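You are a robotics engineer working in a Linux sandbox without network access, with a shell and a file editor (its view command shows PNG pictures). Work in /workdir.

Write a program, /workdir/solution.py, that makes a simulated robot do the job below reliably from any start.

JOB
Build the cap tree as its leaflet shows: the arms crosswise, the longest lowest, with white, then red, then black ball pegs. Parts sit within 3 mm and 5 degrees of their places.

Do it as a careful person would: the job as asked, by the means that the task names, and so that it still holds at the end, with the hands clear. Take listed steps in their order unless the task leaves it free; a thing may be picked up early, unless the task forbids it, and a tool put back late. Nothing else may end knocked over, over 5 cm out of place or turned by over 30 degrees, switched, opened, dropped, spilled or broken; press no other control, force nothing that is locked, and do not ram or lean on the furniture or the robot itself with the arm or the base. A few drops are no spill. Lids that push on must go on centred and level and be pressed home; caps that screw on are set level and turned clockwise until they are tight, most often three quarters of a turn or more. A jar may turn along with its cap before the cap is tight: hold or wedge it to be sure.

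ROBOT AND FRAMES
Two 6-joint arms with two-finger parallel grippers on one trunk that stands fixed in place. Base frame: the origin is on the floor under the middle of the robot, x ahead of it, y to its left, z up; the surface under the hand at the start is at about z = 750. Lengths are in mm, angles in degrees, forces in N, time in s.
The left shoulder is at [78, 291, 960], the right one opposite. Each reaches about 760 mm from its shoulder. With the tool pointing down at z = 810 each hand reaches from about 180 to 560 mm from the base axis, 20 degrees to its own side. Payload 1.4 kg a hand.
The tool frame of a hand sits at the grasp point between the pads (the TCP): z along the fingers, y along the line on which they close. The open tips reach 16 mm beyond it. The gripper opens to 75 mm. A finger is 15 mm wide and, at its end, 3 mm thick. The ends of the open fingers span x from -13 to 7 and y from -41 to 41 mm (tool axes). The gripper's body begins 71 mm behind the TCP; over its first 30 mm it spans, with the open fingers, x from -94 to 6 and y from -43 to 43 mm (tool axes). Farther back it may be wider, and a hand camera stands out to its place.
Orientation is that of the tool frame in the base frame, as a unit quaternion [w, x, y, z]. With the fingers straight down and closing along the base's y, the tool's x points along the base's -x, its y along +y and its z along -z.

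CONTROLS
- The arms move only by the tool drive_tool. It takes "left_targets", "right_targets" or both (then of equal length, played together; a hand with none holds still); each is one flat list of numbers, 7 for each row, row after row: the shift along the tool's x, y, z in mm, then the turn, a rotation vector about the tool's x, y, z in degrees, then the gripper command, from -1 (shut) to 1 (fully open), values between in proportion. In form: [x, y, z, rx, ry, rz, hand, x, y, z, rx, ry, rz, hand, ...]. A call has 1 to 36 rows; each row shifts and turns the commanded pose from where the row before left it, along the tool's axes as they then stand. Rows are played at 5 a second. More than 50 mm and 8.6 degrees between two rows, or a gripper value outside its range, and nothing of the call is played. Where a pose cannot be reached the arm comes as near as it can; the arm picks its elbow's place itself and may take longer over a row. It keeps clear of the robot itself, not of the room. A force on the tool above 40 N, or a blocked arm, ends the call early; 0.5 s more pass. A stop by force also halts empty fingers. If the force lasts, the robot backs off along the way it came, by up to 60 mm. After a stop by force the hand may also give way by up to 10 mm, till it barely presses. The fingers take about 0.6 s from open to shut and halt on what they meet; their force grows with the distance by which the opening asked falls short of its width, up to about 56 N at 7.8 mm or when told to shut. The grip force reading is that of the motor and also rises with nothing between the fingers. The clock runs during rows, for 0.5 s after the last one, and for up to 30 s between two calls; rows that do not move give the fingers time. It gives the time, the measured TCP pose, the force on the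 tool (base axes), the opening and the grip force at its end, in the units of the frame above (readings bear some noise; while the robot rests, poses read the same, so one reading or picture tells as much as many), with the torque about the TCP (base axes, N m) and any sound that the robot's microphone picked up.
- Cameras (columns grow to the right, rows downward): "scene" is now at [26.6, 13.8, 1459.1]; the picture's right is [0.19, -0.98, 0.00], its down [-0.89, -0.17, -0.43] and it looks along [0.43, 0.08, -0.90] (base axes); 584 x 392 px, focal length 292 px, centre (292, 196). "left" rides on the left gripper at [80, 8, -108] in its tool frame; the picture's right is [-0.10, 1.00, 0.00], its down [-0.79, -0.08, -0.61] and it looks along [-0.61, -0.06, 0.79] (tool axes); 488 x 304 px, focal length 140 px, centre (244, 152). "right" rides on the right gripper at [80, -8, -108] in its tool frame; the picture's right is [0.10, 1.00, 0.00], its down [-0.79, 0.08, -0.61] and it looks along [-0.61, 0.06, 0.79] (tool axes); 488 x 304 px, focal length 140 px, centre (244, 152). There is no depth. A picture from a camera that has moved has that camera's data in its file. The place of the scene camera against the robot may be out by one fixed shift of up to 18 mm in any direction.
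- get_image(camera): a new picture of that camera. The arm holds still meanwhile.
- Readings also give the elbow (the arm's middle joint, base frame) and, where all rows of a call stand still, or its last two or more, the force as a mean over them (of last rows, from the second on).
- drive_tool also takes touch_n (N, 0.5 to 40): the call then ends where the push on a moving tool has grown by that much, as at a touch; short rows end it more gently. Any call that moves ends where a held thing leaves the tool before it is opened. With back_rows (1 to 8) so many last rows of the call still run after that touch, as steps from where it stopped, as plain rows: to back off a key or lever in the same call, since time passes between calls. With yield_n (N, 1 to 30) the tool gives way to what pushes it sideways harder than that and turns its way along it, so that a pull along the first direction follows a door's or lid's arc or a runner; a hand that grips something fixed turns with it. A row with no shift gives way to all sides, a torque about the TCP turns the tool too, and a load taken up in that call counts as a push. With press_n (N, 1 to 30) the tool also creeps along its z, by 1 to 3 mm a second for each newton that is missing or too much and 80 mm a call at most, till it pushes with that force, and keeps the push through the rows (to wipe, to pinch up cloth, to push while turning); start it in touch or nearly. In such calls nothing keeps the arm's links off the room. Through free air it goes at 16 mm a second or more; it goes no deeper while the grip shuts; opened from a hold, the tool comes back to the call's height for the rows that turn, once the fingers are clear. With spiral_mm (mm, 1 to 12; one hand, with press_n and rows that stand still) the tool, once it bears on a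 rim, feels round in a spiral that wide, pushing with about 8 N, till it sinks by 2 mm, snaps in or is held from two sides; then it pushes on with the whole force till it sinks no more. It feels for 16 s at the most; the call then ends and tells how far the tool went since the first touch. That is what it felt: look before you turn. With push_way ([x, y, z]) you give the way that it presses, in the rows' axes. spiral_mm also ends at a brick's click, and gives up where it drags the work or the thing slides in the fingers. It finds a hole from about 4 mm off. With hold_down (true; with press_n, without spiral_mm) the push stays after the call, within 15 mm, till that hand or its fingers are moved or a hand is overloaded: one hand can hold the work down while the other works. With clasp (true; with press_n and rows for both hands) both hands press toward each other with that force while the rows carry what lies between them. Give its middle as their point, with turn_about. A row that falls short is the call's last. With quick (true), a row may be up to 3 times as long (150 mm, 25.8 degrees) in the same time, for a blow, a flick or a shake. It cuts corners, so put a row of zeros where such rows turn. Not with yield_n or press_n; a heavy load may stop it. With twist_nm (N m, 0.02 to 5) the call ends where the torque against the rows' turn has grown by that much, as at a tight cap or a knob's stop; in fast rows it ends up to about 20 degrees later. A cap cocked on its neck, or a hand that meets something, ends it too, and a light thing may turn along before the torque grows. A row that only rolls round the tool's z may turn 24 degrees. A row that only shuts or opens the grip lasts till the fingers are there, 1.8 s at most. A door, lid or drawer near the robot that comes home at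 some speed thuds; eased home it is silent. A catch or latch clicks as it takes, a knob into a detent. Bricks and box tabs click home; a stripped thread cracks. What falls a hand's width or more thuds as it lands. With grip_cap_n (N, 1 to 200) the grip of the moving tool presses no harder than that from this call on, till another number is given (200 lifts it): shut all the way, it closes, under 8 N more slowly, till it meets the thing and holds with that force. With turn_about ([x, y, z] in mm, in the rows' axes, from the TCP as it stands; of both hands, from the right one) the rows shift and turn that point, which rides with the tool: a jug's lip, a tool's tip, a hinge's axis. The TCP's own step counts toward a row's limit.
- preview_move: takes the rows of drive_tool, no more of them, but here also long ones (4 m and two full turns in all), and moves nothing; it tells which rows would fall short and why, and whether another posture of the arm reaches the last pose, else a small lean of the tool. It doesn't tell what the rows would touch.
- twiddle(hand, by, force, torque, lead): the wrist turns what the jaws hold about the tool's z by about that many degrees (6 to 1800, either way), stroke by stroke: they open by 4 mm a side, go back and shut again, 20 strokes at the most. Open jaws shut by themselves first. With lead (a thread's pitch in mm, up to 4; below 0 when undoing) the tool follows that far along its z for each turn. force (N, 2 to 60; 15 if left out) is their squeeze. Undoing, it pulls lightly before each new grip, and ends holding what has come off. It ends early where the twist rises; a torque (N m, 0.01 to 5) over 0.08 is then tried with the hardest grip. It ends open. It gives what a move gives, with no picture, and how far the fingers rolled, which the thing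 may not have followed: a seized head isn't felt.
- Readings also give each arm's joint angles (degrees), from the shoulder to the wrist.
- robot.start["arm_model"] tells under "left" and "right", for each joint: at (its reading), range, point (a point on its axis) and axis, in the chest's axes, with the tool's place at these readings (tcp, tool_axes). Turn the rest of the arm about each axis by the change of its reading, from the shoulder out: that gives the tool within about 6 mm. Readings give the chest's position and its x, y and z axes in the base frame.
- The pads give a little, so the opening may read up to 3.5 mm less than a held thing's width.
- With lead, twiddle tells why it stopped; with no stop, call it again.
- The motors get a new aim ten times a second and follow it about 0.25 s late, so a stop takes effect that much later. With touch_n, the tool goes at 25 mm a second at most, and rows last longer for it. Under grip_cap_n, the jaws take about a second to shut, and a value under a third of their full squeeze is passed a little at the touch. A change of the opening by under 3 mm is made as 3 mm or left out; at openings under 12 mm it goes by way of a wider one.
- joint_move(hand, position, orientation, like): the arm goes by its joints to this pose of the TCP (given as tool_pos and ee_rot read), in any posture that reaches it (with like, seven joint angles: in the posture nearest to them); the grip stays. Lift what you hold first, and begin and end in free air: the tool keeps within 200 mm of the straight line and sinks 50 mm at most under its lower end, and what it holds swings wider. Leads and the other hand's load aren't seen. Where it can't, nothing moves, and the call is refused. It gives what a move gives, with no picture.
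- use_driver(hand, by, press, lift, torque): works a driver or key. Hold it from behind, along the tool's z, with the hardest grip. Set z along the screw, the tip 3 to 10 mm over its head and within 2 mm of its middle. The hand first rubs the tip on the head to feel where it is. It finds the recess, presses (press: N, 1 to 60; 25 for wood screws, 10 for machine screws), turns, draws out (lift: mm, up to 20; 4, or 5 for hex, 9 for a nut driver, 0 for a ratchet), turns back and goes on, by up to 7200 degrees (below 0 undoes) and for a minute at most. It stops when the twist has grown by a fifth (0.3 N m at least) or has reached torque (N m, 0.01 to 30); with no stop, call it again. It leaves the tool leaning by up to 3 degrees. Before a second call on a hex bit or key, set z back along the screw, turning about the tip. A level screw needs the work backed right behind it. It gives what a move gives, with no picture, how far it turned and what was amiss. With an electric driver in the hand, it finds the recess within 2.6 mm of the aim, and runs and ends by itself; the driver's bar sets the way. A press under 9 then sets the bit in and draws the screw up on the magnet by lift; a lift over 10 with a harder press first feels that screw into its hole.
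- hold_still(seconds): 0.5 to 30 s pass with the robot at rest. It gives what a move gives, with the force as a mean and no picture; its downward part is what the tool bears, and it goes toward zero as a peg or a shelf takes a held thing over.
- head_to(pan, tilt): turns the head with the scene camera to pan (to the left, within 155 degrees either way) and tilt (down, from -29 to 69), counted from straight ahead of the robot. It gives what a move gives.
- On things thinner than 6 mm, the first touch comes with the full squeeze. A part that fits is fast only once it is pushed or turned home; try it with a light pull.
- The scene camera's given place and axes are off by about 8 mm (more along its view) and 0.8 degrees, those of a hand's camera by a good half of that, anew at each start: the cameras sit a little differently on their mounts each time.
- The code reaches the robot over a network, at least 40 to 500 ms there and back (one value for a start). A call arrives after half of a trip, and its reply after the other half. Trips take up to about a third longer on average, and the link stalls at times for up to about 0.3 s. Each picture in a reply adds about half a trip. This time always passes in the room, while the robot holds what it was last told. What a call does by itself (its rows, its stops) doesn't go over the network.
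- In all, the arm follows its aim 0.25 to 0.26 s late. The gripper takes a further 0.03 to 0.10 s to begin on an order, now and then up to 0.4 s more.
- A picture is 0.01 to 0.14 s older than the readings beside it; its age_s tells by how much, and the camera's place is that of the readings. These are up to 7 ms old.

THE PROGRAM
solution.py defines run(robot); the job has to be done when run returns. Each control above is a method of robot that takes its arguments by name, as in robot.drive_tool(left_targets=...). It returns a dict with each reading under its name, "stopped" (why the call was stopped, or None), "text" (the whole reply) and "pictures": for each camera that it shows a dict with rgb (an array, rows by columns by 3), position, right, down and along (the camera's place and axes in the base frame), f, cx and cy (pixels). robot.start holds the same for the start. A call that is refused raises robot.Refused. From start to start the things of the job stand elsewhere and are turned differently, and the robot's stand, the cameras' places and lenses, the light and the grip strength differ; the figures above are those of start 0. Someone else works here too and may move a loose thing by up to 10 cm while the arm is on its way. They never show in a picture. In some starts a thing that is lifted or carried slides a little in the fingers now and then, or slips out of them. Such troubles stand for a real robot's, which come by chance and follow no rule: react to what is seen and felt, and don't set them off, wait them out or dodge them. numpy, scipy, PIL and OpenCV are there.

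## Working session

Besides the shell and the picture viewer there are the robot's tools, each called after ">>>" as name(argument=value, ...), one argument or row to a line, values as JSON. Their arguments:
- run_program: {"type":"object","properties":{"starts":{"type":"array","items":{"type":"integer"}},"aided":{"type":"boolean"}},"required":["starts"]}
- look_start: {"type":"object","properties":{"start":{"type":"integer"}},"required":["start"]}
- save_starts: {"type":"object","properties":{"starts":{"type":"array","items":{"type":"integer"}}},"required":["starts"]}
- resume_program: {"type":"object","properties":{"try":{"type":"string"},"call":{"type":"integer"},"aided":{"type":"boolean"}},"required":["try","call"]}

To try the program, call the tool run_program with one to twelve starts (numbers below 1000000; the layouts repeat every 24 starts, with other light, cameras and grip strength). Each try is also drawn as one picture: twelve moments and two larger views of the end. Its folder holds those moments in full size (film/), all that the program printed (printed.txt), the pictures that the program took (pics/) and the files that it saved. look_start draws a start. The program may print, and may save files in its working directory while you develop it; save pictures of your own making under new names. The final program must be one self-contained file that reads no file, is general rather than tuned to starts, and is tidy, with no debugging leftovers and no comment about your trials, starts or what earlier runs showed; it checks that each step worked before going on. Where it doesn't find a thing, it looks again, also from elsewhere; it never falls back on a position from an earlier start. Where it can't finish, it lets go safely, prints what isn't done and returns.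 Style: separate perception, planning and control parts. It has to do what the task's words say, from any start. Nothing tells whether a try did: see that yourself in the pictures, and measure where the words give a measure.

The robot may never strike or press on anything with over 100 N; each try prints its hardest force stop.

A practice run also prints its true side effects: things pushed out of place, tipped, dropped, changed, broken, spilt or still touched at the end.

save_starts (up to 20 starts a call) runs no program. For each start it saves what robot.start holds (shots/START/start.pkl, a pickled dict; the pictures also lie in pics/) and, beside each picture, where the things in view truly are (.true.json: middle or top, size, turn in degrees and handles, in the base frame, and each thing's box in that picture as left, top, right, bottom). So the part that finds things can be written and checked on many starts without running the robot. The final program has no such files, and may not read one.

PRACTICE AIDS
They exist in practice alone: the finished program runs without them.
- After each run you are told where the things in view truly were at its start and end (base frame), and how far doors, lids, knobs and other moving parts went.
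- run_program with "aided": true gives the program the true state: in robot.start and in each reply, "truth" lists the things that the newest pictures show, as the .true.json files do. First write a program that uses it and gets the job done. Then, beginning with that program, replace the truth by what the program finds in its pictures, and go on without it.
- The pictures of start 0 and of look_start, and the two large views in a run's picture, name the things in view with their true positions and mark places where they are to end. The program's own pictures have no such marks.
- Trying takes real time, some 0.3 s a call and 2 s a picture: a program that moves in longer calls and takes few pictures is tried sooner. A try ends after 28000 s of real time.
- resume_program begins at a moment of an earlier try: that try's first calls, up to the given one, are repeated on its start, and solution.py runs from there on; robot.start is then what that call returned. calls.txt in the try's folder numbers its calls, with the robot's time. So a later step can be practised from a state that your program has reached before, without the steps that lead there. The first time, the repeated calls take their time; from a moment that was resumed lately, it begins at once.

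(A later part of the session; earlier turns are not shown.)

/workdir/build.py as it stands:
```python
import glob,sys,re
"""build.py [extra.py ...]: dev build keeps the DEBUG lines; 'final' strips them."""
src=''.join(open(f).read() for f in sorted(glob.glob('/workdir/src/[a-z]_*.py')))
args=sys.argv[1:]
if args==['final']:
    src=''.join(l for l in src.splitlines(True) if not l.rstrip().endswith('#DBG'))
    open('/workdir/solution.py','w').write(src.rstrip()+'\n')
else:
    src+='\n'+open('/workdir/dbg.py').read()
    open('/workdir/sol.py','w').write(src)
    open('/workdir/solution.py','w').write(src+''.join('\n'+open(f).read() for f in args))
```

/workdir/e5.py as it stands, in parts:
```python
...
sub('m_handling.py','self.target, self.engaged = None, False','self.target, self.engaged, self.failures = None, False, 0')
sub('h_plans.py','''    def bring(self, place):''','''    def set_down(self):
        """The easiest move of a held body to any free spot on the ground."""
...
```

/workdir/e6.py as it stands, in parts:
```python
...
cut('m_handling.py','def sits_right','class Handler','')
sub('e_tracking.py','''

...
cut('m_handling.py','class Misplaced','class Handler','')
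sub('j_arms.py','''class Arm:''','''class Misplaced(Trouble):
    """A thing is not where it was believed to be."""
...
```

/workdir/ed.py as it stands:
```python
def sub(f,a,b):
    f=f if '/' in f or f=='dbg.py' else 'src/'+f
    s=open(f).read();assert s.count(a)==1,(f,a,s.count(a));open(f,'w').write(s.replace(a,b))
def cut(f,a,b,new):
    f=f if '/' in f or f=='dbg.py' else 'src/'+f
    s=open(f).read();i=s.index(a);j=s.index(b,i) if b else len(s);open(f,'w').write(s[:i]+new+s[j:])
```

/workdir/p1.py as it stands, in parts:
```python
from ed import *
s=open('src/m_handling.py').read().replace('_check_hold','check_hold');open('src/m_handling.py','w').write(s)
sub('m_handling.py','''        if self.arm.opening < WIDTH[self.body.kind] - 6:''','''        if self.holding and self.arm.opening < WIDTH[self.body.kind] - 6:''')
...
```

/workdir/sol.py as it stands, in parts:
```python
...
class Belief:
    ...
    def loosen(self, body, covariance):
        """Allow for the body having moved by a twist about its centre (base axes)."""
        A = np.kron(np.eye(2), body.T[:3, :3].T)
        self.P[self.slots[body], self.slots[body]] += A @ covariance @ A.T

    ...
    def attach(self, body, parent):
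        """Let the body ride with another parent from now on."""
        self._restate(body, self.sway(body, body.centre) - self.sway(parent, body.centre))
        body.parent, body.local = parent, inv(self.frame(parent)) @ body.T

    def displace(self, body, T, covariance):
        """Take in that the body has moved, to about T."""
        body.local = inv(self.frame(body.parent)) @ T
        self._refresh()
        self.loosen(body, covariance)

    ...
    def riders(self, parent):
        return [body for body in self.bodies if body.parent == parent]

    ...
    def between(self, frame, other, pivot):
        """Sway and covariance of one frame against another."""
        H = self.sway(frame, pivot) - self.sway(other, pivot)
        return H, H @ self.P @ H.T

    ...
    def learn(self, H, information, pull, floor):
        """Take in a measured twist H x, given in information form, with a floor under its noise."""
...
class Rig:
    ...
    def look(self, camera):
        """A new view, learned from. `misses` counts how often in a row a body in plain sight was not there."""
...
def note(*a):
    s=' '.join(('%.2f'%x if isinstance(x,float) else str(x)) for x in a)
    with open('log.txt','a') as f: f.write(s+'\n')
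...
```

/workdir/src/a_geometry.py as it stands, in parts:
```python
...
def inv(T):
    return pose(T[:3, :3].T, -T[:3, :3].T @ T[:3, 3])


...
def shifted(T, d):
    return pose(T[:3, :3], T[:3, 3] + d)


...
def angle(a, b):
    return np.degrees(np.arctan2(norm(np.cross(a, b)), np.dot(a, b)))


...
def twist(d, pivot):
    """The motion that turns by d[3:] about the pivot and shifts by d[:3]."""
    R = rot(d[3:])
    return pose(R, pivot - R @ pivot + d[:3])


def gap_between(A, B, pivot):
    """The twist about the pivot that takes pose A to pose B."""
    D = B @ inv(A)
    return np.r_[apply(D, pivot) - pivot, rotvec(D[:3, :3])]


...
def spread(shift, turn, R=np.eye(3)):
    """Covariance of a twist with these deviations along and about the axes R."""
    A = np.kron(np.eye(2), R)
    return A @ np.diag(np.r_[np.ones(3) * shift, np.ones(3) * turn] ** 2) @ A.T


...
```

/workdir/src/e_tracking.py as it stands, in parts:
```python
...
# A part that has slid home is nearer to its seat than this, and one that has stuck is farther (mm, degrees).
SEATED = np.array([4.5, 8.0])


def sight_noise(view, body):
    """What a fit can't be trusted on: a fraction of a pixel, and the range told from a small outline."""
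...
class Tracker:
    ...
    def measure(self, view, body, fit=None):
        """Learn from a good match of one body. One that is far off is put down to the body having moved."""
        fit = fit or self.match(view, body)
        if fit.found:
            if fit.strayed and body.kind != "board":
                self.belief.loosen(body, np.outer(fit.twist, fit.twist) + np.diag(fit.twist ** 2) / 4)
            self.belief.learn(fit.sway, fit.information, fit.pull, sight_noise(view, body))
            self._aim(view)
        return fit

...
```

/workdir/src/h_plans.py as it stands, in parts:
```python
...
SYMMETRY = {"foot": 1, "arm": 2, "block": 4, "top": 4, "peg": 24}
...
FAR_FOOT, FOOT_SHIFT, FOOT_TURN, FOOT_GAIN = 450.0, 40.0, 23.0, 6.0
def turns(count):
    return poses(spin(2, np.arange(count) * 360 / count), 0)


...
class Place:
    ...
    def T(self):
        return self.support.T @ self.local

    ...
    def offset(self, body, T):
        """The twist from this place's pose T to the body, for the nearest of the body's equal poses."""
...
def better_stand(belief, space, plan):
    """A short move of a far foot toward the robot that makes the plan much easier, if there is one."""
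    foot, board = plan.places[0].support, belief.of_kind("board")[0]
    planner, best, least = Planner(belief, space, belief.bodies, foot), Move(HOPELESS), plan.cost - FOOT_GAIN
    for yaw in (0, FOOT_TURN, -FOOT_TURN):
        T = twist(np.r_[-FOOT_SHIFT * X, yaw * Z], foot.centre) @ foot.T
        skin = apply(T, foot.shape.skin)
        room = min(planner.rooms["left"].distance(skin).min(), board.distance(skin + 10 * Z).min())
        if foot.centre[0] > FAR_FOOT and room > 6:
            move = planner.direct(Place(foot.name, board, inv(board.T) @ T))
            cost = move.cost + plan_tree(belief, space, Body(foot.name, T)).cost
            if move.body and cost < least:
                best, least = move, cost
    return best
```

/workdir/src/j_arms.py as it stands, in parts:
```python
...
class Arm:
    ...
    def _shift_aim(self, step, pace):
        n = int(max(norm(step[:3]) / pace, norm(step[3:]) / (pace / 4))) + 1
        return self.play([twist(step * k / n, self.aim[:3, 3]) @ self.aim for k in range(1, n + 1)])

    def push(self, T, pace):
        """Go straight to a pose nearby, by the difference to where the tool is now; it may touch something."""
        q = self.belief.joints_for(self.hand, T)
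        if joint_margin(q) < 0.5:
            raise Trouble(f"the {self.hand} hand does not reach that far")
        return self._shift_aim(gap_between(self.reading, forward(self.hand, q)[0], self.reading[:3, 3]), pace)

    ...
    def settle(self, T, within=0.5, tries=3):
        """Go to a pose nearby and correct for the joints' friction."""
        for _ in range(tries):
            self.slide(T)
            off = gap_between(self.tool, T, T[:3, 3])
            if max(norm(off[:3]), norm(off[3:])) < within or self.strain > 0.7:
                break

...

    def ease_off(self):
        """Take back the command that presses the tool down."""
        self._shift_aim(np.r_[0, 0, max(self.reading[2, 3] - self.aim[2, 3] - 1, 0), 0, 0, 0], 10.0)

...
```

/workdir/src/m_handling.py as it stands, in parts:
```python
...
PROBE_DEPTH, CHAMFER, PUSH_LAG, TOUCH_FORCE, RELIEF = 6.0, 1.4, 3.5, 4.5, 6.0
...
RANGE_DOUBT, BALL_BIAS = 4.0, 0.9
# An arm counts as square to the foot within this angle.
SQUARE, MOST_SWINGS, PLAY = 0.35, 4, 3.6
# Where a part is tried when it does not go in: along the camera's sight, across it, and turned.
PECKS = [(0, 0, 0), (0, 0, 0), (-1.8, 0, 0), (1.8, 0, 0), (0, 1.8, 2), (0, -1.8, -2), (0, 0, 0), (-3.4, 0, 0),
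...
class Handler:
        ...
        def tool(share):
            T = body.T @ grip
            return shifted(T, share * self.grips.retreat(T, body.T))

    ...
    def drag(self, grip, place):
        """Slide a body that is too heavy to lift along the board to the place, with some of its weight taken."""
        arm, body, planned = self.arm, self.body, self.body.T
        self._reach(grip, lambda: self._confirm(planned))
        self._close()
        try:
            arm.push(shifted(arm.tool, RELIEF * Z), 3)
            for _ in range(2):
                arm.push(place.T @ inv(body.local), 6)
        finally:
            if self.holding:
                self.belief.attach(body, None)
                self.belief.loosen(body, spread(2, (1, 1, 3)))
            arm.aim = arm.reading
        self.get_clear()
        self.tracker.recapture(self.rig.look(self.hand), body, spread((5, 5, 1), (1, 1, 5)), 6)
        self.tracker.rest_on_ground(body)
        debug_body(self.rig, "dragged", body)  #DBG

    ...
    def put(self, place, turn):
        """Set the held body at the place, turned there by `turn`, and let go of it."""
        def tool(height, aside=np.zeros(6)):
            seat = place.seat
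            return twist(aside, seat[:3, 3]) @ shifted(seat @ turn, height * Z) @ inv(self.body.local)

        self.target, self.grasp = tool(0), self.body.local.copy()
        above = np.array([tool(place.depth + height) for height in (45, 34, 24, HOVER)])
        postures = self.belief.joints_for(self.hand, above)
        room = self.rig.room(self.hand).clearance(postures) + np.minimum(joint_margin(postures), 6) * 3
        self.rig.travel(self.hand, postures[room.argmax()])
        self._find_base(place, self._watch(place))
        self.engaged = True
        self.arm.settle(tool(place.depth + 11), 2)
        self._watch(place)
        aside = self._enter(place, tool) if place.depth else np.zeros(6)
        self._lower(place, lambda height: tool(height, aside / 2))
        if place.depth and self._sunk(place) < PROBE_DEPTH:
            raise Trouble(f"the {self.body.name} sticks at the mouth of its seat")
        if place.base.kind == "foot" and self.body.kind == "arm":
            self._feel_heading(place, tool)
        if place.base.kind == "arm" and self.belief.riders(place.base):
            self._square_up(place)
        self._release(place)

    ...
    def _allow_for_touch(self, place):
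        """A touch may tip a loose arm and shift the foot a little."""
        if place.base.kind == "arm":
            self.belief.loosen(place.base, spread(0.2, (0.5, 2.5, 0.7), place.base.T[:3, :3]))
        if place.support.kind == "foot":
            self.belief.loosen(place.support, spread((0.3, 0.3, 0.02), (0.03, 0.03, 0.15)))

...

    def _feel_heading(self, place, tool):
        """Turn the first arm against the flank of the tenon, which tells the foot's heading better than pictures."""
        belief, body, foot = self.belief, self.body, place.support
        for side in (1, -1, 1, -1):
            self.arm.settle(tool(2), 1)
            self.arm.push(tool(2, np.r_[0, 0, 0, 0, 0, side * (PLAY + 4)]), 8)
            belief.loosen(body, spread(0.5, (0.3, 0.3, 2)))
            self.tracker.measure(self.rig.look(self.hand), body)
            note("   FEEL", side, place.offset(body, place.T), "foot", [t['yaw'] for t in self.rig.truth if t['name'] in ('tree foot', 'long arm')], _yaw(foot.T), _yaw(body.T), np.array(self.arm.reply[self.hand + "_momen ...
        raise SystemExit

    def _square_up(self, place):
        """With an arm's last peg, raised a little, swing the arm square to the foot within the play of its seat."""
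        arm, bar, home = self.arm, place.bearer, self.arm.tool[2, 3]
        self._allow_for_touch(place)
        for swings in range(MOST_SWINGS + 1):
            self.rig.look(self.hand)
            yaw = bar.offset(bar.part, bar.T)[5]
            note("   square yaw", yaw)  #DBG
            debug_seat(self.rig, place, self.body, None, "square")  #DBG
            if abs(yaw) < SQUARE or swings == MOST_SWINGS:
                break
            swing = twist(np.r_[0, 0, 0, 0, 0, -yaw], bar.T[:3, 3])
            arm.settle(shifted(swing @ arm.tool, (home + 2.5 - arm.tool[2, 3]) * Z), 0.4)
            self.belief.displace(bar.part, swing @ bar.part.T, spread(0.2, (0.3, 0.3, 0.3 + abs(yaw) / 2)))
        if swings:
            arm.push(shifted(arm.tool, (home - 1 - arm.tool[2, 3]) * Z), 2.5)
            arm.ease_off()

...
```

```bash
cd /workdir && cat > e1.py <<'EOF'
from ed import *
cut('m_handling.py','    def _feel_heading(self, place, tool):','    def _square_up(self, place):','''    def _feel_heading(self, place):
        """Turn the first arm against the tenon's flanks, which tells the foot's heading better than pictures do."""
        arm, belief, body, foot = self.arm, self.belief, self.body, place.support
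        pivot = place.T[:3, 3]
        arm.push(turned(arm.tool, PLAY + HEADING_DOUBT - place.offset(body, place.T)[5], pivot), 8)
        belief.loosen(foot, spread((2, 2, 0.05), (0.03, 0.03, HEADING_DOUBT)))
        belief.loosen(body, spread(0.5, (0.3, 0.3, 1.5)))
        self.tracker.measure(self.rig.look(self.hand), body)
        note("   FEEL", place.offset(body, place.T), "true", [t['yaw'] for t in self.rig.truth if t['name'] in ('tree foot', 'long arm')])  #DBG
        belief.settle(belief.between(body, foot, pivot)[0][5:], [PLAY - place.offset(body, place.T)[5]], [0.15])
        arm.relax()
        arm.push(turned(arm.tool, -PLAY, pivot), 8)

''')
sub('m_handling.py','self._feel_heading(place, tool)','self._feel_heading(place)')
sub('m_handling.py','''            swing = twist(np.r_[0, 0, 0, 0, 0, -yaw], bar.T[:3, 3])
            arm.settle(shifted(swing @ arm.tool, (home + 2.5 - arm.tool[2, 3]) * Z), 0.4)
            self.belief.displace(bar.part, swing @ bar.part.T, spread(0.2, (0.3, 0.3, 0.3 + abs(yaw) / 2)))
''','''            arm.settle(shifted(turned(arm.tool, -yaw, pivot), (home + 2.5 - arm.tool[2, 3]) * Z), 0.4)
            slack = spread(0.2, (0.3, 0.3, 0.3 + abs(yaw) / 2))
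            self.belief.displace(bar.part, turned(bar.part.T, -yaw, pivot), slack)
''')
sub('m_handling.py','''        arm, bar, home = self.arm, place.bearer, self.arm.tool[2, 3]
''','''        arm, bar = self.arm, place.bearer
        home, pivot = arm.tool[2, 3], bar.T[:3, 3]
''')
sub('m_handling.py','''# An arm counts as square to the foot within this angle.
SQUARE, MOST_SWINGS, PLAY = 0.35, 4, 3.6
''','''# Degrees: an arm's play on its tenon, how far pictures may misjudge the foot, and what counts as square to it.
PLAY, HEADING_DOUBT, SQUARE = 2.05, 3.5, 0.35
MOST_SWINGS = 4
''')
sub('m_handling.py','''        try:
            arm.push(shifted(arm.tool, RELIEF * Z), 3)
            for _ in range(2):
                arm.push(place.T @ inv(body.local), 6)
        finally:
            if self.holding:
                self.belief.attach(body, None)
                self.belief.loosen(body, spread(2, (1, 1, 3)))
            arm.aim = arm.reading
''','''        try:
            arm.push(shifted(arm.tool, RELIEF * Z), 3)
            for _ in range(2):
                arm.push(place.T @ inv(body.local), 6)
            arm.relax()
        finally:
            if self.holding:
                self.belief.attach(body, None)
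                self.belief.loosen(body, spread(2, (1, 1, 3)))
''')
sub('m_handling.py','spread((0.3, 0.3, 0.02), (0.03, 0.03, 0.15))','spread((0.3, 0.3, 0.02), (0.03, 0.03, 0.08))')
sub('j_arms.py','''    def ease_off(self):''','''    def relax(self):
        """Take the command back to where the tool is."""
        self._shift_aim(gap_between(self.aim, self.reading, self.aim[:3, 3]), 10.0)

    def ease_off(self):''')
sub('e_tracking.py','''            self.belief.learn(fit.sway, fit.information, fit.pull, sight_noise(view, body))
''','''            noise = sight_noise(view, body)
            if body.kind == "foot":
                noise[5, 5] += POST_DOUBT[bool(self.belief.riders(body))] ** 2
            self.belief.learn(fit.sway, fit.information, fit.pull, noise)
''')
sub('e_tracking.py','''SEATED = np.array([4.5, 8.0])
''','''SEATED = np.array([4.5, 8.0])
# The foot's post shows its heading poorly (degrees); once it bears an arm, the arm is the better guide.
POST_DOUBT = 1.0, 20.0
''')
sub('h_plans.py','T = twist(np.r_[-FOOT_SHIFT * X, yaw * Z], foot.centre) @ foot.T','T = shifted(turned(foot.T, yaw, foot.centre), -FOOT_SHIFT * X)')
EOF
python3 e1.py; grep -n "turned\b" src/*.py | cut -c1-150; grep -n -A4 "^def shifted" src/a_geometry.py
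```

```text
src/e_tracking.py:112:        """Take in that the faces of a squared part lie flat on the pads; one that was gripped askew may have turned."""
src/h_plans.py:16:# A foot that stands farther ahead than this is drawn nearer and turned a little, if that saves so much cost.
src/h_plans.py:156:        """The place as its bearer truly stands, turned toward the plan's heading as far as the play allows."""
src/h_plans.py:169:        gaps = [gap_between(turned, body.T, T[:3, 3]) for turned in T @ turns(SYMMETRY[body.kind])]
src/h_plans.py:194:    """One hand takes the body at `grip`, one of `grips`, and sets it at `place`, turned by `turn` (own frame).
src/h_plans.py:433:        T = shifted(turned(foot.T, yaw, foot.centre), -FOOT_SHIFT * X)
src/m_handling.py:11:# Where a part is tried when it does not go in: along the camera's sight, across it, and turned.
src/m_handling.py:147:        """Set the held body at the place, turned there by `turn`, and let go of it."""
src/m_handling.py:264:        arm.push(turned(arm.tool, PLAY + HEADING_DOUBT - place.offset(body, place.T)[5], pivot), 8)
src/m_handling.py:271:        arm.push(turned(arm.tool, -PLAY, pivot), 8)
src/m_handling.py:285:            arm.settle(shifted(turned(arm.tool, -yaw, pivot), (home + 2.5 - arm.tool[2, 3]) * Z), 0.4)
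src/m_handling.py:287:            self.belief.displace(bar.part, turned(bar.part.T, -yaw, pivot), slack)
53:def shifted(T, d):
54-    return pose(T[:3, :3], T[:3, 3] + d)
55-
56-
57-def at_level(xy, z):
```

```bash
cd /workdir && cat > e1.py <<'EOF'
from ed import *
sub('a_geometry.py','''def at_level(xy, z):''','''def turned(T, yaw, pivot):
    """The pose turned about the upright through the pivot."""
    return twist(np.r_[0, 0, 0, yaw * Z], pivot) @ T


def at_level(xy, z):''')
sub('h_plans.py','gaps = [gap_between(turned, body.T, T[:3, 3]) for turned in T @ turns(SYMMETRY[body.kind])]','gaps = [gap_between(equal, body.T, T[:3, 3]) for equal in T @ turns(SYMMETRY[body.kind])]')
sub('m_handling.py','''        arm.push(turned(arm.tool, PLAY + HEADING_DOUBT - place.offset(body, place.T)[5], pivot), 8)
''','''        if arm.push(turned(arm.tool, PLAY + HEADING_DOUBT - place.offset(body, place.T)[5], pivot), 8):
            return
''')
EOF
python3 e1.py; python3 build.py && python3 lint.py solution.py
```

```text
attr? room.min 1633
attr? room.argmax 2532
attr? (share * place).sum 668
```

>>> run_program(
  starts=[62,49,50,18,48,52,29,23],
  aided=true,
)

```text
start 62: the program ran to its end; ended at 1013 s after 601 calls; force stops 0; side effects: none; picture: runs/026_start62/film.png
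truly, at the start (base frame, mm): tree foot middle [519.0, 78.0, 819.0], turned 91.0 degrees; long arm middle [463.0, 285.0, 765.0], turned 1.0 degrees; ball peg middle [344.0, -92.0, 790.0], turned -89.0 degrees; ball peg middle [417.0, -166.0, 790.0], turned -89.0 degrees; trunk block middle [689.0, 109.0, 793.0], turned -95.0 degrees; medium arm middle [450.0, 378.0, 765.0], turned 13.0 degrees; ball peg middle [424.0, -241.0, 780.0], turned -48.0 degrees; ball peg middle [314.0, -224.0, 788.0], turned 30.0 degrees; trunk block middle [567.0, -104.0, 810.0], turned -53.0 degrees; short arm middle [464.0, 220.0, 765.0], turned 1.0 degrees; ball peg middle [513.0, -241.0, 780.0], turned 96.0 degrees; ball peg middle [416.0, -91.0, 790.0], turned -89.0 degrees; tree top middle [575.0, -276.0, 772.0], turned 62.0 degrees; cap tree board middle [466.0, 75.0, 761.0], turned -89.0 degrees; lint roller roll middle [572.0, -557.0, 776.0], turned to 0.0 degrees (shut 0.0, open 360.0); cap brush middle [559.0, -378.0, 766.0], turned -62.0 degrees
truly, at the end (base frame, mm): tree foot middle [483.0, 81.0, 819.0], turned 94.0 degrees; long arm middle [483.0, 82.0, 855.0], turned 4.0 degrees; ball peg middle [340.0, 71.0, 879.0], turned -151.0 degrees; trunk block middle [483.0, 81.0, 1000.0], turned -86.0 degrees; medium arm middle [483.0, 81.0, 941.0], turned -86.0 degrees; ball peg middle [490.0, -32.0, 965.0], turned -15.0 degrees; ball peg middle [476.0, 195.0, 965.0], turned 20.0 degrees; trunk block middle [483.0, 81.0, 914.0], turned -86.0 degrees; short arm middle [483.0, 82.0, 1027.0], turned 4.0 degrees; ball peg middle [399.0, 76.0, 1051.0], turned -178.0 degrees; ball peg middle [567.0, 87.0, 1051.0], turned -90.0 degrees; tree top middle [483.0, 81.0, 1072.0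], turned -86.0 degrees; cap brush middle [559.0, -378.0, 766.0], turned -62.0 degrees; box lid middle [613.0, 558.0, 850.0], turned -88.0 degrees; lint roller roll middle [572.0, -557.0, 776.0], turned to 0.0 degrees (shut 0.0, open 360.0); baseball cap middle [622.0, 564.0, 799.0], its own corners [[473.0, 630.0, 765.0], [483.0, 480.0, 763.0], [693.0, 488.0, 765.0], [750.0, 657.0, 812.0]], 68% lying open
truly, parts that move: lint roller roll turns from 0 (shut) to 360 (open) degrees: 0 at the start, 0 to 0 on the way, 0 at the end
Misplaced: the block is not where it was.
The cap tree is built.
pics 153 t 1530

start 49: the program ran to its end; ended at 1038 s after 618 calls; force stops 0; side effects: none; picture: runs/026_start49/film.png
truly, at the start (base frame, mm): tree foot middle [476.0, 143.0, 819.0], turned -94.0 degrees; long arm middle [515.0, 380.0, 765.0], turned 0.0 degrees; ball peg middle [334.0, 2.0, 780.0], turned -143.0 degrees; ball peg middle [477.0, -159.0, 780.0], turned 39.0 degrees; trunk block middle [686.0, 115.0, 810.0], turned -32.0 degrees; medium arm middle [515.0, 445.0, 765.0], turned 0.0 degrees; ball peg middle [391.0, -145.0, 780.0], turned -76.0 degrees; ball peg middle [534.0, 5.0, 790.0], turned 23.0 degrees; trunk block middle [640.0, -30.0, 810.0], turned -90.0 degrees; short arm middle [550.0, 291.0, 765.0], turned 179.0 degrees; ball peg middle [591.0, -147.0, 780.0], turned 75.0 degrees; ball peg middle [462.0, 5.0, 790.0], turned -90.0 degrees; tree top middle [661.0, -92.0, 796.0], turned 158.0 degrees; cap tree board middle [515.0, 170.0, 761.0], turned -90.0 degrees; lint roller middle [615.0, -508.0, 776.0], turned 82.0 degrees; lint roller roll middle [622.0, -457.0, 776.0], turned to 0.0 degrees (shut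 0.0, open 360.0)
truly, at the end (base frame, mm): tree foot middle [436.0, 147.0, 819.0], turned -69.0 degrees; long arm middle [436.0, 147.0, 855.0], turned 22.0 degrees; ball peg middle [570.0, 201.0, 879.0], turned 176.0 degrees; ball peg middle [302.0, 95.0, 879.0], turned 31.0 degrees; trunk block middle [436.0, 148.0, 1000.0], turned -68.0 degrees; medium arm middle [436.0, 148.0, 941.0], turned -69.0 degrees; ball peg middle [395.0, 254.0, 965.0], turned -82.0 degrees; ball peg middle [477.0, 41.0, 965.0], turned -24.0 degrees; trunk block middle [436.0, 148.0, 914.0], turned -69.0 degrees; short arm middle [436.0, 148.0, 1027.0], turned -159.0 degrees; ball peg middle [358.0, 117.0, 1051.0], turned 118.0 degrees; ball peg middle [514.0, 178.0, 1051.0], turned 177.0 degrees; tree top middle [436.0, 148.0, 1072.0], turned -158.0 degrees; lint roller roll middle [622.0, -457.0, 776.0], turned to 0.0 degrees (shut 0.0, open 360.0); lint roller middle [615.0, -508.0, 776.0], turned 82.0 degrees
truly, parts that move: lint roller roll turns from 0 (shut) to 360 (open) degrees: 0 at the start, 0 to 0 on the way, 0 at the end
The cap tree is built.
pics 153 t 1621

start 50: the program ran to its end; ended at 986 s after 550 calls; force stops 0; side effects: none; picture: runs/026_start50/film.png
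truly, at the start (base frame, mm): tree foot middle [487.0, 66.0, 819.0], turned -91.0 degrees; long arm middle [471.0, 276.0, 765.0], turned -1.0 degrees; ball peg middle [286.0, -246.0, 780.0], turned -98.0 degrees; ball peg middle [585.0, -137.0, 788.0], turned 58.0 degrees; trunk block middle [632.0, 96.0, 810.0], turned 142.0 degrees; medium arm middle [472.0, 341.0, 765.0], turned -1.0 degrees; ball peg middle [484.0, -99.0, 790.0], turned -91.0 degrees; ball peg middle [339.0, -172.0, 790.0], turned -91.0 degrees; trunk block middle [421.0, -319.0, 767.0], turned -174.0 degrees; short arm middle [470.0, 211.0, 765.0], turned -1.0 degrees; ball peg middle [524.0, -192.0, 788.0], turned 178.0 degrees; ball peg middle [368.0, -257.0, 780.0], turned 74.0 degrees; tree top middle [597.0, -231.0, 796.0], turned 133.0 degrees; cap tree board middle [467.0, 66.0, 761.0], turned -91.0 degrees; cap brush middle [559.0, -378.0, 766.0], turned -62.0 degrees
truly, at the end (base frame, mm): tree foot middle [449.0, 73.0, 819.0], turned -68.0 degrees; long arm middle [448.0, 73.0, 855.0], turned -69.0 degrees; ball peg middle [398.0, 208.0, 879.0], turned -114.0 degrees; ball peg middle [499.0, -61.0, 879.0], turned 111.0 degrees; trunk block middle [448.0, 74.0, 914.0], turned 112.0 degrees; medium arm middle [448.0, 74.0, 941.0], turned 22.0 degrees; ball peg middle [343.0, 31.0, 965.0], turned -158.0 degrees; ball peg middle [554.0, 117.0, 965.0], turned -93.0 degrees; trunk block middle [448.0, 74.0, 1000.0], turned -68.0 degrees; short arm middle [449.0, 74.0, 1027.0], turned -67.0 degrees; ball peg middle [481.0, -4.0, 1051.0], turned -127.0 degrees; ball peg middle [417.0, 151.0, 1051.0], turned 67.0 degrees; tree top middle [448.0, 74.0, 1072.0], turned 112.0 degrees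; cap brush middle [559.0, -378.0, 766.0], turned -62.0 degrees; box lid middle [613.0, 558.0, 850.0], turned -88.0 degrees; lint roller roll middle [572.0, -557.0, 776.0], turned to 0.0 degrees (shut 0.0, open 360.0)
truly, parts that move: lint roller roll turns from 0 (shut) to 360 (open) degrees: 0 at the start, 0 to 0 on the way, 0 at the end
Misplaced: the long arm is not where it was.
Misplaced: the white peg is not where it was.
The cap tree is built.
pics 143 t 1499

start 18: the program ran to its end; ended at 823 s after 608 calls; force stops 0; side effects: none; picture: runs/026_start18/film.png
truly, at the start (base frame, mm): tree foot middle [296.0, 96.0, 819.0], turned 98.0 degrees; long arm middle [365.0, 330.0, 765.0], turned 0.0 degrees; ball peg middle [251.0, -181.0, 788.0], turned 63.0 degrees; ball peg middle [412.0, -183.0, 788.0], turned 97.0 degrees; trunk block middle [487.0, 201.0, 810.0], turned 88.0 degrees; medium arm middle [365.0, 395.0, 765.0], turned 0.0 degrees; ball peg middle [384.0, -45.0, 790.0], turned -90.0 degrees; ball peg middle [203.0, -42.0, 788.0], turned 19.0 degrees; trunk block middle [346.0, -185.0, 810.0], turned 72.0 degrees; short arm middle [365.0, 265.0, 765.0], turned 0.0 degrees; ball peg middle [384.0, -120.0, 790.0], turned -90.0 degrees; ball peg middle [487.0, -67.0, 788.0], turned -116.0 degrees; tree top middle [478.0, -141.0, 796.0], turned -114.0 degrees; cap tree board middle [365.0, 120.0, 761.0], turned -90.0 degrees; cap brush middle [459.0, -328.0, 766.0], turned -62.0 degrees; cap tree leaflet middle [690.0, 194.0, 883.0], turned -84.0 degrees
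truly, at the end (base frame, mm): tree foot middle [296.0, 96.0, 819.0], turned 98.0 degrees; long arm middle [296.0, 96.0, 855.0], turned -84.0 degrees; ball peg middle [281.0, 239.0, 879.0], turned -171.0 degrees; ball peg middle [311.0, -48.0, 879.0], turned 74.0 degrees; trunk block middle [296.0, 96.0, 914.0], turned 7.0 degrees; medium arm middle [296.0, 95.0, 941.0], turned 7.0 degrees; ball peg middle [409.0, 108.0, 965.0], turned -170.0 degrees; ball peg middle [183.0, 83.0, 965.0], turned -11.0 degrees; trunk block middle [296.0, 95.0, 1000.0], turned 96.0 degrees; short arm middle [296.0, 95.0, 1027.0], turned 96.0 degrees; ball peg middle [287.0, 179.0, 1051.0], turned -166.0 degrees; ball peg middle [304.0, 12.0, 1051.0], turned -153.0 degrees; tree top middle [296.0, 95.0, 1072.0], turned -83.0 degrees; lint roller roll middle [472.0, -507.0, 776.0], turned to 0.0 degrees (shut 0.0, open 360.0); cap brush middle [459.0, -328.0, 766.0], turned -62.0 degrees; lint roller middle [465.0, -558.0, 776.0], turned 82.0 degrees
truly, parts that move: lint roller roll turns from 0 (shut) to 360 (open) degrees: 0 at the start, 0 to 0 on the way, 0 at the end
Trouble: the white peg does not sit right.
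The cap tree is built.
pics 151 t 1369

start 48: the program ran to its end; ended at 923 s after 552 calls; force stops 0; side effects: none; picture: runs/026_start48/film.png
truly, at the start (base frame, mm): tree foot middle [343.0, 88.0, 819.0], turned 94.0 degrees; long arm middle [365.0, 330.0, 765.0], turned 0.0 degrees; ball peg middle [241.0, -175.0, 788.0], turned 180.0 degrees; ball peg middle [299.0, -159.0, 788.0], turned -15.0 degrees; trunk block middle [539.0, 105.0, 810.0], turned 120.0 degrees; medium arm middle [365.0, 395.0, 765.0], turned 0.0 degrees; ball peg middle [384.0, -45.0, 790.0], turned -90.0 degrees; ball peg middle [182.0, -102.0, 780.0], turned 139.0 degrees; trunk block middle [454.0, -180.0, 810.0], turned 5.0 degrees; short arm middle [365.0, 265.0, 765.0], turned 0.0 degrees; ball peg middle [590.0, -109.0, 766.0], turned -59.0 degrees; ball peg middle [312.0, -45.0, 790.0], turned -90.0 degrees; tree top middle [517.0, -189.0, 796.0], turned -179.0 degrees; cap tree board middle [365.0, 120.0, 761.0], turned -90.0 degrees; cap brush middle [459.0, -328.0, 766.0], turned -62.0 degrees; lint roller roll middle [472.0, -507.0, 776.0], turned to 0.0 degrees (shut 0.0, open 360.0)
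truly, at the end (base frame, mm): tree foot middle [343.0, 88.0, 819.0], turned 94.0 degrees; long arm middle [343.0, 88.0, 855.0], turned 4.0 degrees; ball peg middle [487.0, 99.0, 879.0], turned -130.0 degrees; ball peg middle [200.0, 77.0, 879.0], turned -46.0 degrees; trunk block middle [343.0, 88.0, 1000.0], turned -176.0 degrees; medium arm middle [342.0, 88.0, 941.0], turned -85.0 degrees; ball peg middle [352.0, -25.0, 965.0], turned -132.0 degrees; ball peg middle [333.0, 202.0, 965.0], turned -106.0 degrees; trunk block middle [343.0, 88.0, 914.0], turned 95.0 degrees; short arm middle [342.0, 88.0, 1027.0], turned 4.0 degrees; ball peg middle [426.0, 94.0, 1051.0], turned -120.0 degrees; ball peg middle [259.0, 82.0, 1051.0], turned -122.0 degrees; tree top middle [343.0, 88.0, 1072.0], turned -86.0 degrees; lint roller roll middle [472.0, -507.0, 776.0], turned to 0.0 degrees (shut 0.0, open 360.0); cap brush middle [459.0, -328.0, 766.0], turned -62.0 degrees; lint roller middle [465.0, -558.0, 776.0], turned 82.0 degrees
truly, parts that move: lint roller roll turns from 0 (shut) to 360 (open) degrees: 0 at the start, 0 to 0 on the way, 0 at the end
Trouble: the red peg is hidden from the left camera.
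Trouble: the red peg is hidden from the left camera.
Misplaced: the black peg did not stay where it was put.
The cap tree is built.
pics 150 t 1448

start 52: the program ran to its end; ended at 1043 s after 796 calls; force stops 0; side effects: none; picture: runs/026_start52/film.png
truly, at the start (base frame, mm): tree foot middle [386.0, 62.0, 819.0], turned 100.0 degrees; long arm middle [465.0, 280.0, 765.0], turned 0.0 degrees; ball peg middle [340.0, -95.0, 790.0], turned -90.0 degrees; ball peg middle [412.0, -170.0, 790.0], turned -90.0 degrees; trunk block middle [525.0, -11.0, 810.0], turned 124.0 degrees; medium arm middle [451.0, 372.0, 765.0], turned -166.0 degrees; ball peg middle [702.0, -107.0, 766.0], turned 71.0 degrees; ball peg middle [340.0, -170.0, 790.0], turned -90.0 degrees; trunk block middle [586.0, -172.0, 810.0], turned -96.0 degrees; short arm middle [465.0, 215.0, 765.0], turned 0.0 degrees; ball peg middle [575.0, -358.0, 766.0], turned 43.0 degrees; ball peg middle [360.0, -229.0, 788.0], turned -160.0 degrees; tree top middle [573.0, -280.0, 772.0], turned 69.0 degrees; cap tree board middle [465.0, 70.0, 761.0], turned -90.0 degrees; cap brush middle [554.0, -389.0, 766.0], turned -56.0 degrees; lint roller roll middle [572.0, -557.0, 776.0], turned to 0.0 degrees (shut 0.0, open 360.0)
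truly, at the end (base frame, mm): tree foot middle [386.0, 62.0, 819.0], turned 101.0 degrees; long arm middle [386.0, 62.0, 855.0], turned -80.0 degrees; ball peg middle [362.0, 204.0, 879.0], turned -138.0 degrees; ball peg middle [409.0, -80.0, 879.0], turned -28.0 degrees; trunk block middle [386.0, 62.0, 914.0], turned 100.0 degrees; medium arm middle [386.0, 62.0, 941.0], turned -171.0 degrees; ball peg middle [498.0, 80.0, 965.0], turned -59.0 degrees; ball peg middle [274.0, 44.0, 965.0], turned -29.0 degrees; trunk block middle [386.0, 62.0, 1000.0], turned -80.0 degrees; short arm middle [386.0, 62.0, 1027.0], turned -78.0 degrees; ball peg middle [369.0, 144.0, 1051.0], turned 7.0 degrees; ball peg middle [403.0, -20.0, 1051.0], turned 178.0 degrees; tree top middle [386.0, 62.0, 1072.0], turned -169.0 degrees; cap brush middle [567.0, -410.0, 766.0], turned -48.0 degrees; box lid middle [613.0, 558.0, 850.0], turned -88.0 degrees; lint roller roll middle [572.0, -557.0, 776.0], turned to 0.0 degrees (shut 0.0, open 360.0)
truly, parts that move: lint roller roll turns from 0 (shut) to 360 (open) degrees: 0 at the start, 0 to 0 on the way, 0 at the end
Misplaced: not found: black peg.
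Trouble: the right hand met something.
Misplaced: the fingers missed the black peg.
Trouble: the black peg sticks at the mouth of its seat.
Shifted: the black peg has slid in the fingers.
The cap tree is built.
pics 205 t 1661

start 29: the program ran to its end; ended at 883 s after 568 calls; force stops 0; side effects: none; picture: runs/026_start29/film.png
truly, at the start (base frame, mm): tree foot middle [340.0, 63.0, 819.0], turned 91.0 degrees; long arm middle [362.0, 280.0, 765.0], turned 0.0 degrees; ball peg middle [238.0, -95.0, 790.0], turned -90.0 degrees; ball peg middle [376.0, -369.0, 766.0], turned -149.0 degrees; trunk block middle [578.0, -76.0, 767.0], turned 27.0 degrees; medium arm middle [388.0, 432.0, 757.0], turned 4.0 degrees; ball peg middle [382.0, -95.0, 790.0], turned -90.0 degrees; ball peg middle [217.0, -229.0, 788.0], turned 114.0 degrees; trunk block middle [277.0, -234.0, 810.0], turned -8.0 degrees; short arm middle [362.0, 215.0, 765.0], turned 0.0 degrees; ball peg middle [459.0, -101.0, 788.0], turned 115.0 degrees; ball peg middle [310.0, -95.0, 790.0], turned -90.0 degrees; tree top middle [447.0, -197.0, 796.0], turned 62.0 degrees; cap tree board middle [363.0, 70.0, 761.0], turned -90.0 degrees; cap brush middle [459.0, -378.0, 766.0], turned -62.0 degrees
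truly, at the end (base frame, mm): tree foot middle [339.0, 62.0, 819.0], turned 93.0 degrees; long arm middle [339.0, 62.0, 855.0], turned 3.0 degrees; ball peg middle [483.0, 70.0, 879.0], turned 18.0 degrees; ball peg middle [195.0, 54.0, 879.0], turned -152.0 degrees; trunk block middle [338.0, 62.0, 1000.0], turned -178.0 degrees; medium arm middle [339.0, 62.0, 941.0], turned -88.0 degrees; ball peg middle [334.0, 176.0, 965.0], turned -148.0 degrees; ball peg middle [343.0, -52.0, 965.0], turned 35.0 degrees; trunk block middle [339.0, 62.0, 914.0], turned 3.0 degrees; short arm middle [338.0, 63.0, 1027.0], turned 2.0 degrees; ball peg middle [255.0, 60.0, 1051.0], turned 107.0 degrees; ball peg middle [422.0, 65.0, 1051.0], turned -138.0 degrees; tree top middle [338.0, 63.0, 1072.0], turned 92.0 degrees; box lid middle [513.0, 558.0, 850.0], turned -88.0 degrees; cap brush middle [460.0, -379.0, 766.0], turned -65.0 degrees; lint roller roll middle [472.0, -557.0, 776.0], turned to 0.0 degrees (shut 0.0, open 360.0)
truly, parts that move: lint roller roll turns from 0 (shut) to 360 (open) degrees: 0 at the start, 0 to 0 on the way, 0 at the end
Misplaced: no way to bring the medium arm to its place.
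Shifted: the block lies otherwise than thought.
The cap tree is built.
pics 151 t 1370

start 23: the program ran to its end; ended at 942 s after 550 calls; force stops 0; side effects: none; picture: runs/026_start23/film.png
truly, at the start (base frame, mm): tree foot middle [363.0, 56.0, 819.0], turned -16.0 degrees; long arm middle [415.0, 280.0, 765.0], turned 0.0 degrees; ball peg middle [290.0, -95.0, 790.0], turned -90.0 degrees; ball peg middle [443.0, -248.0, 780.0], turned -153.0 degrees; trunk block middle [584.0, 21.0, 810.0], turned 172.0 degrees; medium arm middle [388.0, 370.0, 765.0], turned -19.0 degrees; ball peg middle [434.0, -95.0, 790.0], turned -90.0 degrees; ball peg middle [286.0, -217.0, 788.0], turned 116.0 degrees; trunk block middle [540.0, -130.0, 810.0], turned -90.0 degrees; short arm middle [415.0, 215.0, 765.0], turned 0.0 degrees; ball peg middle [488.0, -112.0, 788.0], turned -99.0 degrees; ball peg middle [362.0, -95.0, 790.0], turned -90.0 degrees; tree top middle [540.0, -205.0, 796.0], turned -90.0 degrees; cap tree board middle [415.0, 70.0, 761.0], turned -90.0 degrees; cap brush middle [509.0, -378.0, 766.0], turned -62.0 degrees
truly, at the end (base frame, mm): tree foot middle [362.0, 57.0, 819.0], turned -14.0 degrees; long arm middle [362.0, 57.0, 855.0], turned -14.0 degrees; ball peg middle [502.0, 22.0, 879.0], turned -75.0 degrees; ball peg middle [223.0, 92.0, 879.0], turned 34.0 degrees; trunk block middle [362.0, 57.0, 1000.0], turned 166.0 degrees; medium arm middle [362.0, 57.0, 941.0], turned -103.0 degrees; ball peg middle [337.0, -54.0, 965.0], turned -117.0 degrees; ball peg middle [388.0, 167.0, 965.0], turned 110.0 degrees; trunk block middle [362.0, 57.0, 914.0], turned -13.0 degrees; short arm middle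 [362.0, 57.0, 1027.0], turned -14.0 degrees; ball peg middle [281.0, 78.0, 1051.0], turned -46.0 degrees; ball peg middle [444.0, 37.0, 1051.0], turned -122.0 degrees; tree top middle [362.0, 57.0, 1072.0], turned -14.0 degrees; cap brush middle [509.0, -378.0, 766.0], turned -62.0 degrees; box lid middle [563.0, 558.0, 850.0], turned -88.0 degrees; lint roller roll middle [522.0, -557.0, 776.0], turned to 0.0 degrees (shut 0.0, open 360.0)
truly, parts that move: lint roller roll turns from 0 (shut) to 360 (open) degrees: 0 at the start, 0 to 0 on the way, 0 at the end
Misplaced: the long arm is not where it was.
The cap tree is built.
pics 141 t 1436
```

```bash
cd /workdir && python3 sm.py 026; grep -h "FEEL" runs/026_*/log.txt;  grep -B8 -A8 FEEL runs/026_start18/log.txt | cut -c1-170
```

```text
026_start18 rp:r4.6S la:l0.2 x x x bb:l0.0 x x x wp:l0.0 wp:r0.2 
   [the white peg does not sit right @61] wp:l0.0 ma:l0.8 bb:r0.1 rp:r1.3 rp:r1.4 x sa:l5.3S sa:l1.3 tt:r0.4 bp:r0.0 bp:l2.7 
   TRUE yaw -2.0/0.2 -1.7/0.7 -2.2/-0.3 tilt 0 unmatched 0 foot -1.6 
   TRUE strict 0.0 0.0 5.1 5.3 1.0 1.0 2.9 3.9 1.0 1.0 3.8 2.7 | n=12 worst 2.4mm 1.3deg
026_start23 bb:l3.5S la:l0.2 
   [the long arm is not where it was @16] la:l6.1S (re long arm @25) la:l1.1 bb:r0.0 wp:l0.0 wp:r0.0 x x x ma:l1.2 x bb:l0.0 rp:l0.1 x rp:r0.2 sa:l6.1 tt:r0.5 bp:r0.4 bp:r1.9 x 
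   TRUE yaw tilt 0 unmatched 8  | n=12 worst 2.3mm 1.2deg
026_start29 sa:l4.6S la:l0.3 bb:r0.0 wp:l0.0 wp:r1.3 x 
   [no way to bring the medium arm to its place @55] ma:l37.0S ma:l0.4 bb:r7.1S bb:r0.5 (re block here @81) 
   [the block lies otherwise than thought @81] bb:r0.1 rp:r2.3 rp:r0.8 x sa:l1.0 tt:r0.5 bp:r0.4 bp:r2.9 x x x 
   TRUE yaw 0.2/0.7 -0.7/-0.4 -1.3/-0.8 tilt 0 unmatched 0 foot -0.6 
   TRUE strict 0.0 0.0 0.7 0.7 0.0 1.0 1.1 2.0 1.4 1.4 2.4 1.7 | n=12 worst 2.6mm 1.8deg
026_start48 bb:l3.6S la:l0.2 x bb:r0.0 wp:l0.0 wp:l0.0 ma:l0.4 (re medium arm @56) bb:r0.1 x rp:l13.2 
   [the red peg is hidden from the left camera @71] rp:l16.1 
   [the red peg is hidden from the left camera @72] rp:l18.3S rp:l0.7 rp:r3.2 x sa:l4.1 tt:r0.5 bp:r1.9 
   [the black peg did not stay where it was put @122] bp:r8.5S bp:r4.5 
   TRUE yaw 0.4/-0.6 0.8/0.0 0.1/-0.5 tilt 0 unmatched 0 foot 0.4 
   TRUE strict 0.0 0.0 1.1 1.2 1.0 0.0 2.1 1.4 1.0 0.1 0.5 0.9 | n=12 worst 1.9mm 1.3deg
026_start49 ff:l0.0 bb:l3.5S la:l0.2 x x x x x x x x x x x x bb:r3.0 wp:r0.0 wp:l0.0 x ma:l1.0 x bb:l0.0 rp:r1.4 rp:l0.0 sa:l2.4 tt:r1.9 bp:l2.6 bp:r1.7 
   TRUE yaw 0.6/0.4 0.1/-0.2 0.4/0.2 tilt 0 unmatched 0 foot 0.2 
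   TRUE strict 0.0 1.0 0.8 2.5 1.0 1.0 0.7 0.8 1.0 1.0 1.1 0.6 | n=12 worst 2.1mm 1.8deg
026_start50 ff:l0.0 sa:l5.2S la:l0.3 (re long arm @20) 
   [the long arm is not where it was @20] <gone white peg [ 583.2 -128.1  799.9] @21> la:l8.4 (re foot here @29) x bb:l0.2 wp:l0.5 
   [the white peg is not where it was @46] <gone white peg [ 581.7 -130.   799.9] @47> wp:l1.2 wp:r0.0 x ma:l1.6 bb:r1.7 rp:r1.7 rp:l0.5 sa:l1.8 tt:r1.3 bp:r1.7 bp:l1.5 
   TRUE yaw -1.4/-1.1 0.2/0.3 0.4/0.7 tilt 0 unmatched 0 foot 0.5 
   TRUE strict 1.0 1.4 3.3 4.0 1.4 1.4 0.9 1.5 1.0 1.4 1.1 0.7 | n=12 worst 3.8mm 1.4deg
026_start52 
   [not found: black peg @12] la:l0.3 sa:l5.0S bb:l0.2 wp:l0.0 x x wp:r0.0 ma:l1.5 bb:r0.3 rp:r0.0 rp:r7.7S rp:r2.1 x x x sa:l1.6 x x x x tt:r1.8 bp:r0.5 x bp:r11.1S 
   [the right hand met something @150] bp:r11.6S 
   [the fingers missed the black peg @152] bp:r4.8 x x x 
   [the black peg sticks at the mouth of its seat @172] bp:r4.9S x x x x (re black peg @185) 
   [the black peg has slid in the fingers @185] bp:r9.9S bp:r4.9 x 
   TRUE yaw -1.6/-1.3 -1.9/-1.5 0.7/1.1 tilt 0 unmatched 0 foot -0.3 
   TRUE strict 0.0 0.0 3.6 4.5 0.0 0.0 3.8 3.8 0.0 0.1 1.2 1.2 | n=12 worst 4.5mm 1.5deg
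026_start62 ff:l0.0 bb:l8.7S la:l0.3 x x x bb:r0.8 wp:l1.3 x wp:r0.0 x ma:l2.5 bb:l1.7 
   [the block is not where it was @76] bb:l4.4 rp:l0.5 rp:r0.4 sa:l2.2 tt:r5.3S tt:l0.5 bp:r1.5 x bp:l6.0 
   TRUE yaw 0.2/-0.1 -0.5/-0.6 -0.3/-0.4 tilt 0 unmatched 0 foot 0.0 
   TRUE strict 1.0 0.0 1.1 0.8 0.0 0.0 1.1 1.3 1.0 0.1 1.0 0.5 | n=12 worst 2.5mm 1.4deg
   FEEL [-0.4 -0.6 21.7 -0.1 -0.1  1.2] true [98.0, -81.0]
   FEEL [ 2.6 -0.5  0.   0.2  0.1  7.1] true [-14.0, -12.0]
   FEEL [ 1.3 -0.  -0.1  0.   0.4  4.8] true [93.0, 5.0]
   FEEL [ 1.8  0.  -0.5  0.2 -0.1  6.1] true [94.0, 6.0]
   FEEL [ 3.5 -0.3  0.7 -0.2  0.2  0. ] true [-69.0, 23.0]
   FEEL [ 0.3 -1.9 -0.7  0.2  0.3  2.6] true [-68.0, -67.0]
   FEEL [ 0.1 -2.5 -0.9 -0.3 -0.1  3.3] true [101.0, -78.0]
   FEEL [ 2.5  0.2  0.   0.1 -0.   5.2] true [94.0, 7.0]
   recapture long arm here 31.2 0.84 best 33.3 0.84 c0.88 [ 0.4 -1.1  1.5  0.4 -0.5  0.1] False
   in hand q0.84 c0.87 [ 0.3 -0.8  1.5  0.3 -0.4  0.1] False
   watch long arm off [-0.6 -2.7 26.2 -0.2 -0.4  0.2] bt 0.3 true 0 relerr [-0.5 -2.8 -0.8  2.2 -2.1]
play left 3 {} lag [ 0.6  0.7 -4.2  0.4 -0.2 -0.9] F [-2.3  0.8 12.4] gap 33.50 False
   lower 19.24 22.84
play left 1 {} lag [ 0.4  0.8 -1.5  0.4 -0.2 -0.9] F [-2.7  0.8  3.6] gap 33.50 False
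play left 3 {} lag [ 0.3  0.6  0.5  0.4 -0.1  1. ] F [ 1.5 -2.1 -0.9] gap 33.50 False
look 28 left t350 reg 0.78 bb:84/50 ff:70/92 tt:78/87 rp:92/90 bp:86/64
   FEEL [-0.4 -0.6 21.7 -0.1 -0.1  1.2] true [98.0, -81.0]
play left 1 {} lag [ 0.1  0.7  0.1  0.1 -0.1  0.2] F [ 0.3 -1.5 -0.5] gap 33.50 False
play left 2 {} lag [-0.1  0.4  0.2  0.3  0.1 -0.2] F [-1.4 -0.1 -0.9] gap 33.50 False
   down long arm off [-0.1 -1.  21.5 -0.4 -0.3  0.2] bt 0.3 true 0 relerr [-0.1 -1.2  0.5  1.2 -2.1]
play left 3 {} lag [-0.   0.3  0.2  0.   0.2 -0.3] F [-0.9  1.  -0.4] gap 51.50 False
play left 6 {} lag [-0.1 -1.9  0.8 -0.5  0.2 -0.3] F [-1.5  0.7 -0.5] gap 51.50 False
look 29 left t361 reg 0.73 bb:85/58 la:84/92 ff:64/96 bb:81/43 tt:59/86 wp:52/52 rp:74/90 bp:84/63
   recapture long arm here 50.3 0.84 best 44.4 0.83 c0.93 [-0.   0.2  0.2 -0.1  0.1  0. ] False
   after long arm off [ 0.  -1.   0.4 -0.5  0.7  1. ] bt 0.3 true 0 relerr [ 0.2 -1.1  0.4  0.9  0.5]
```

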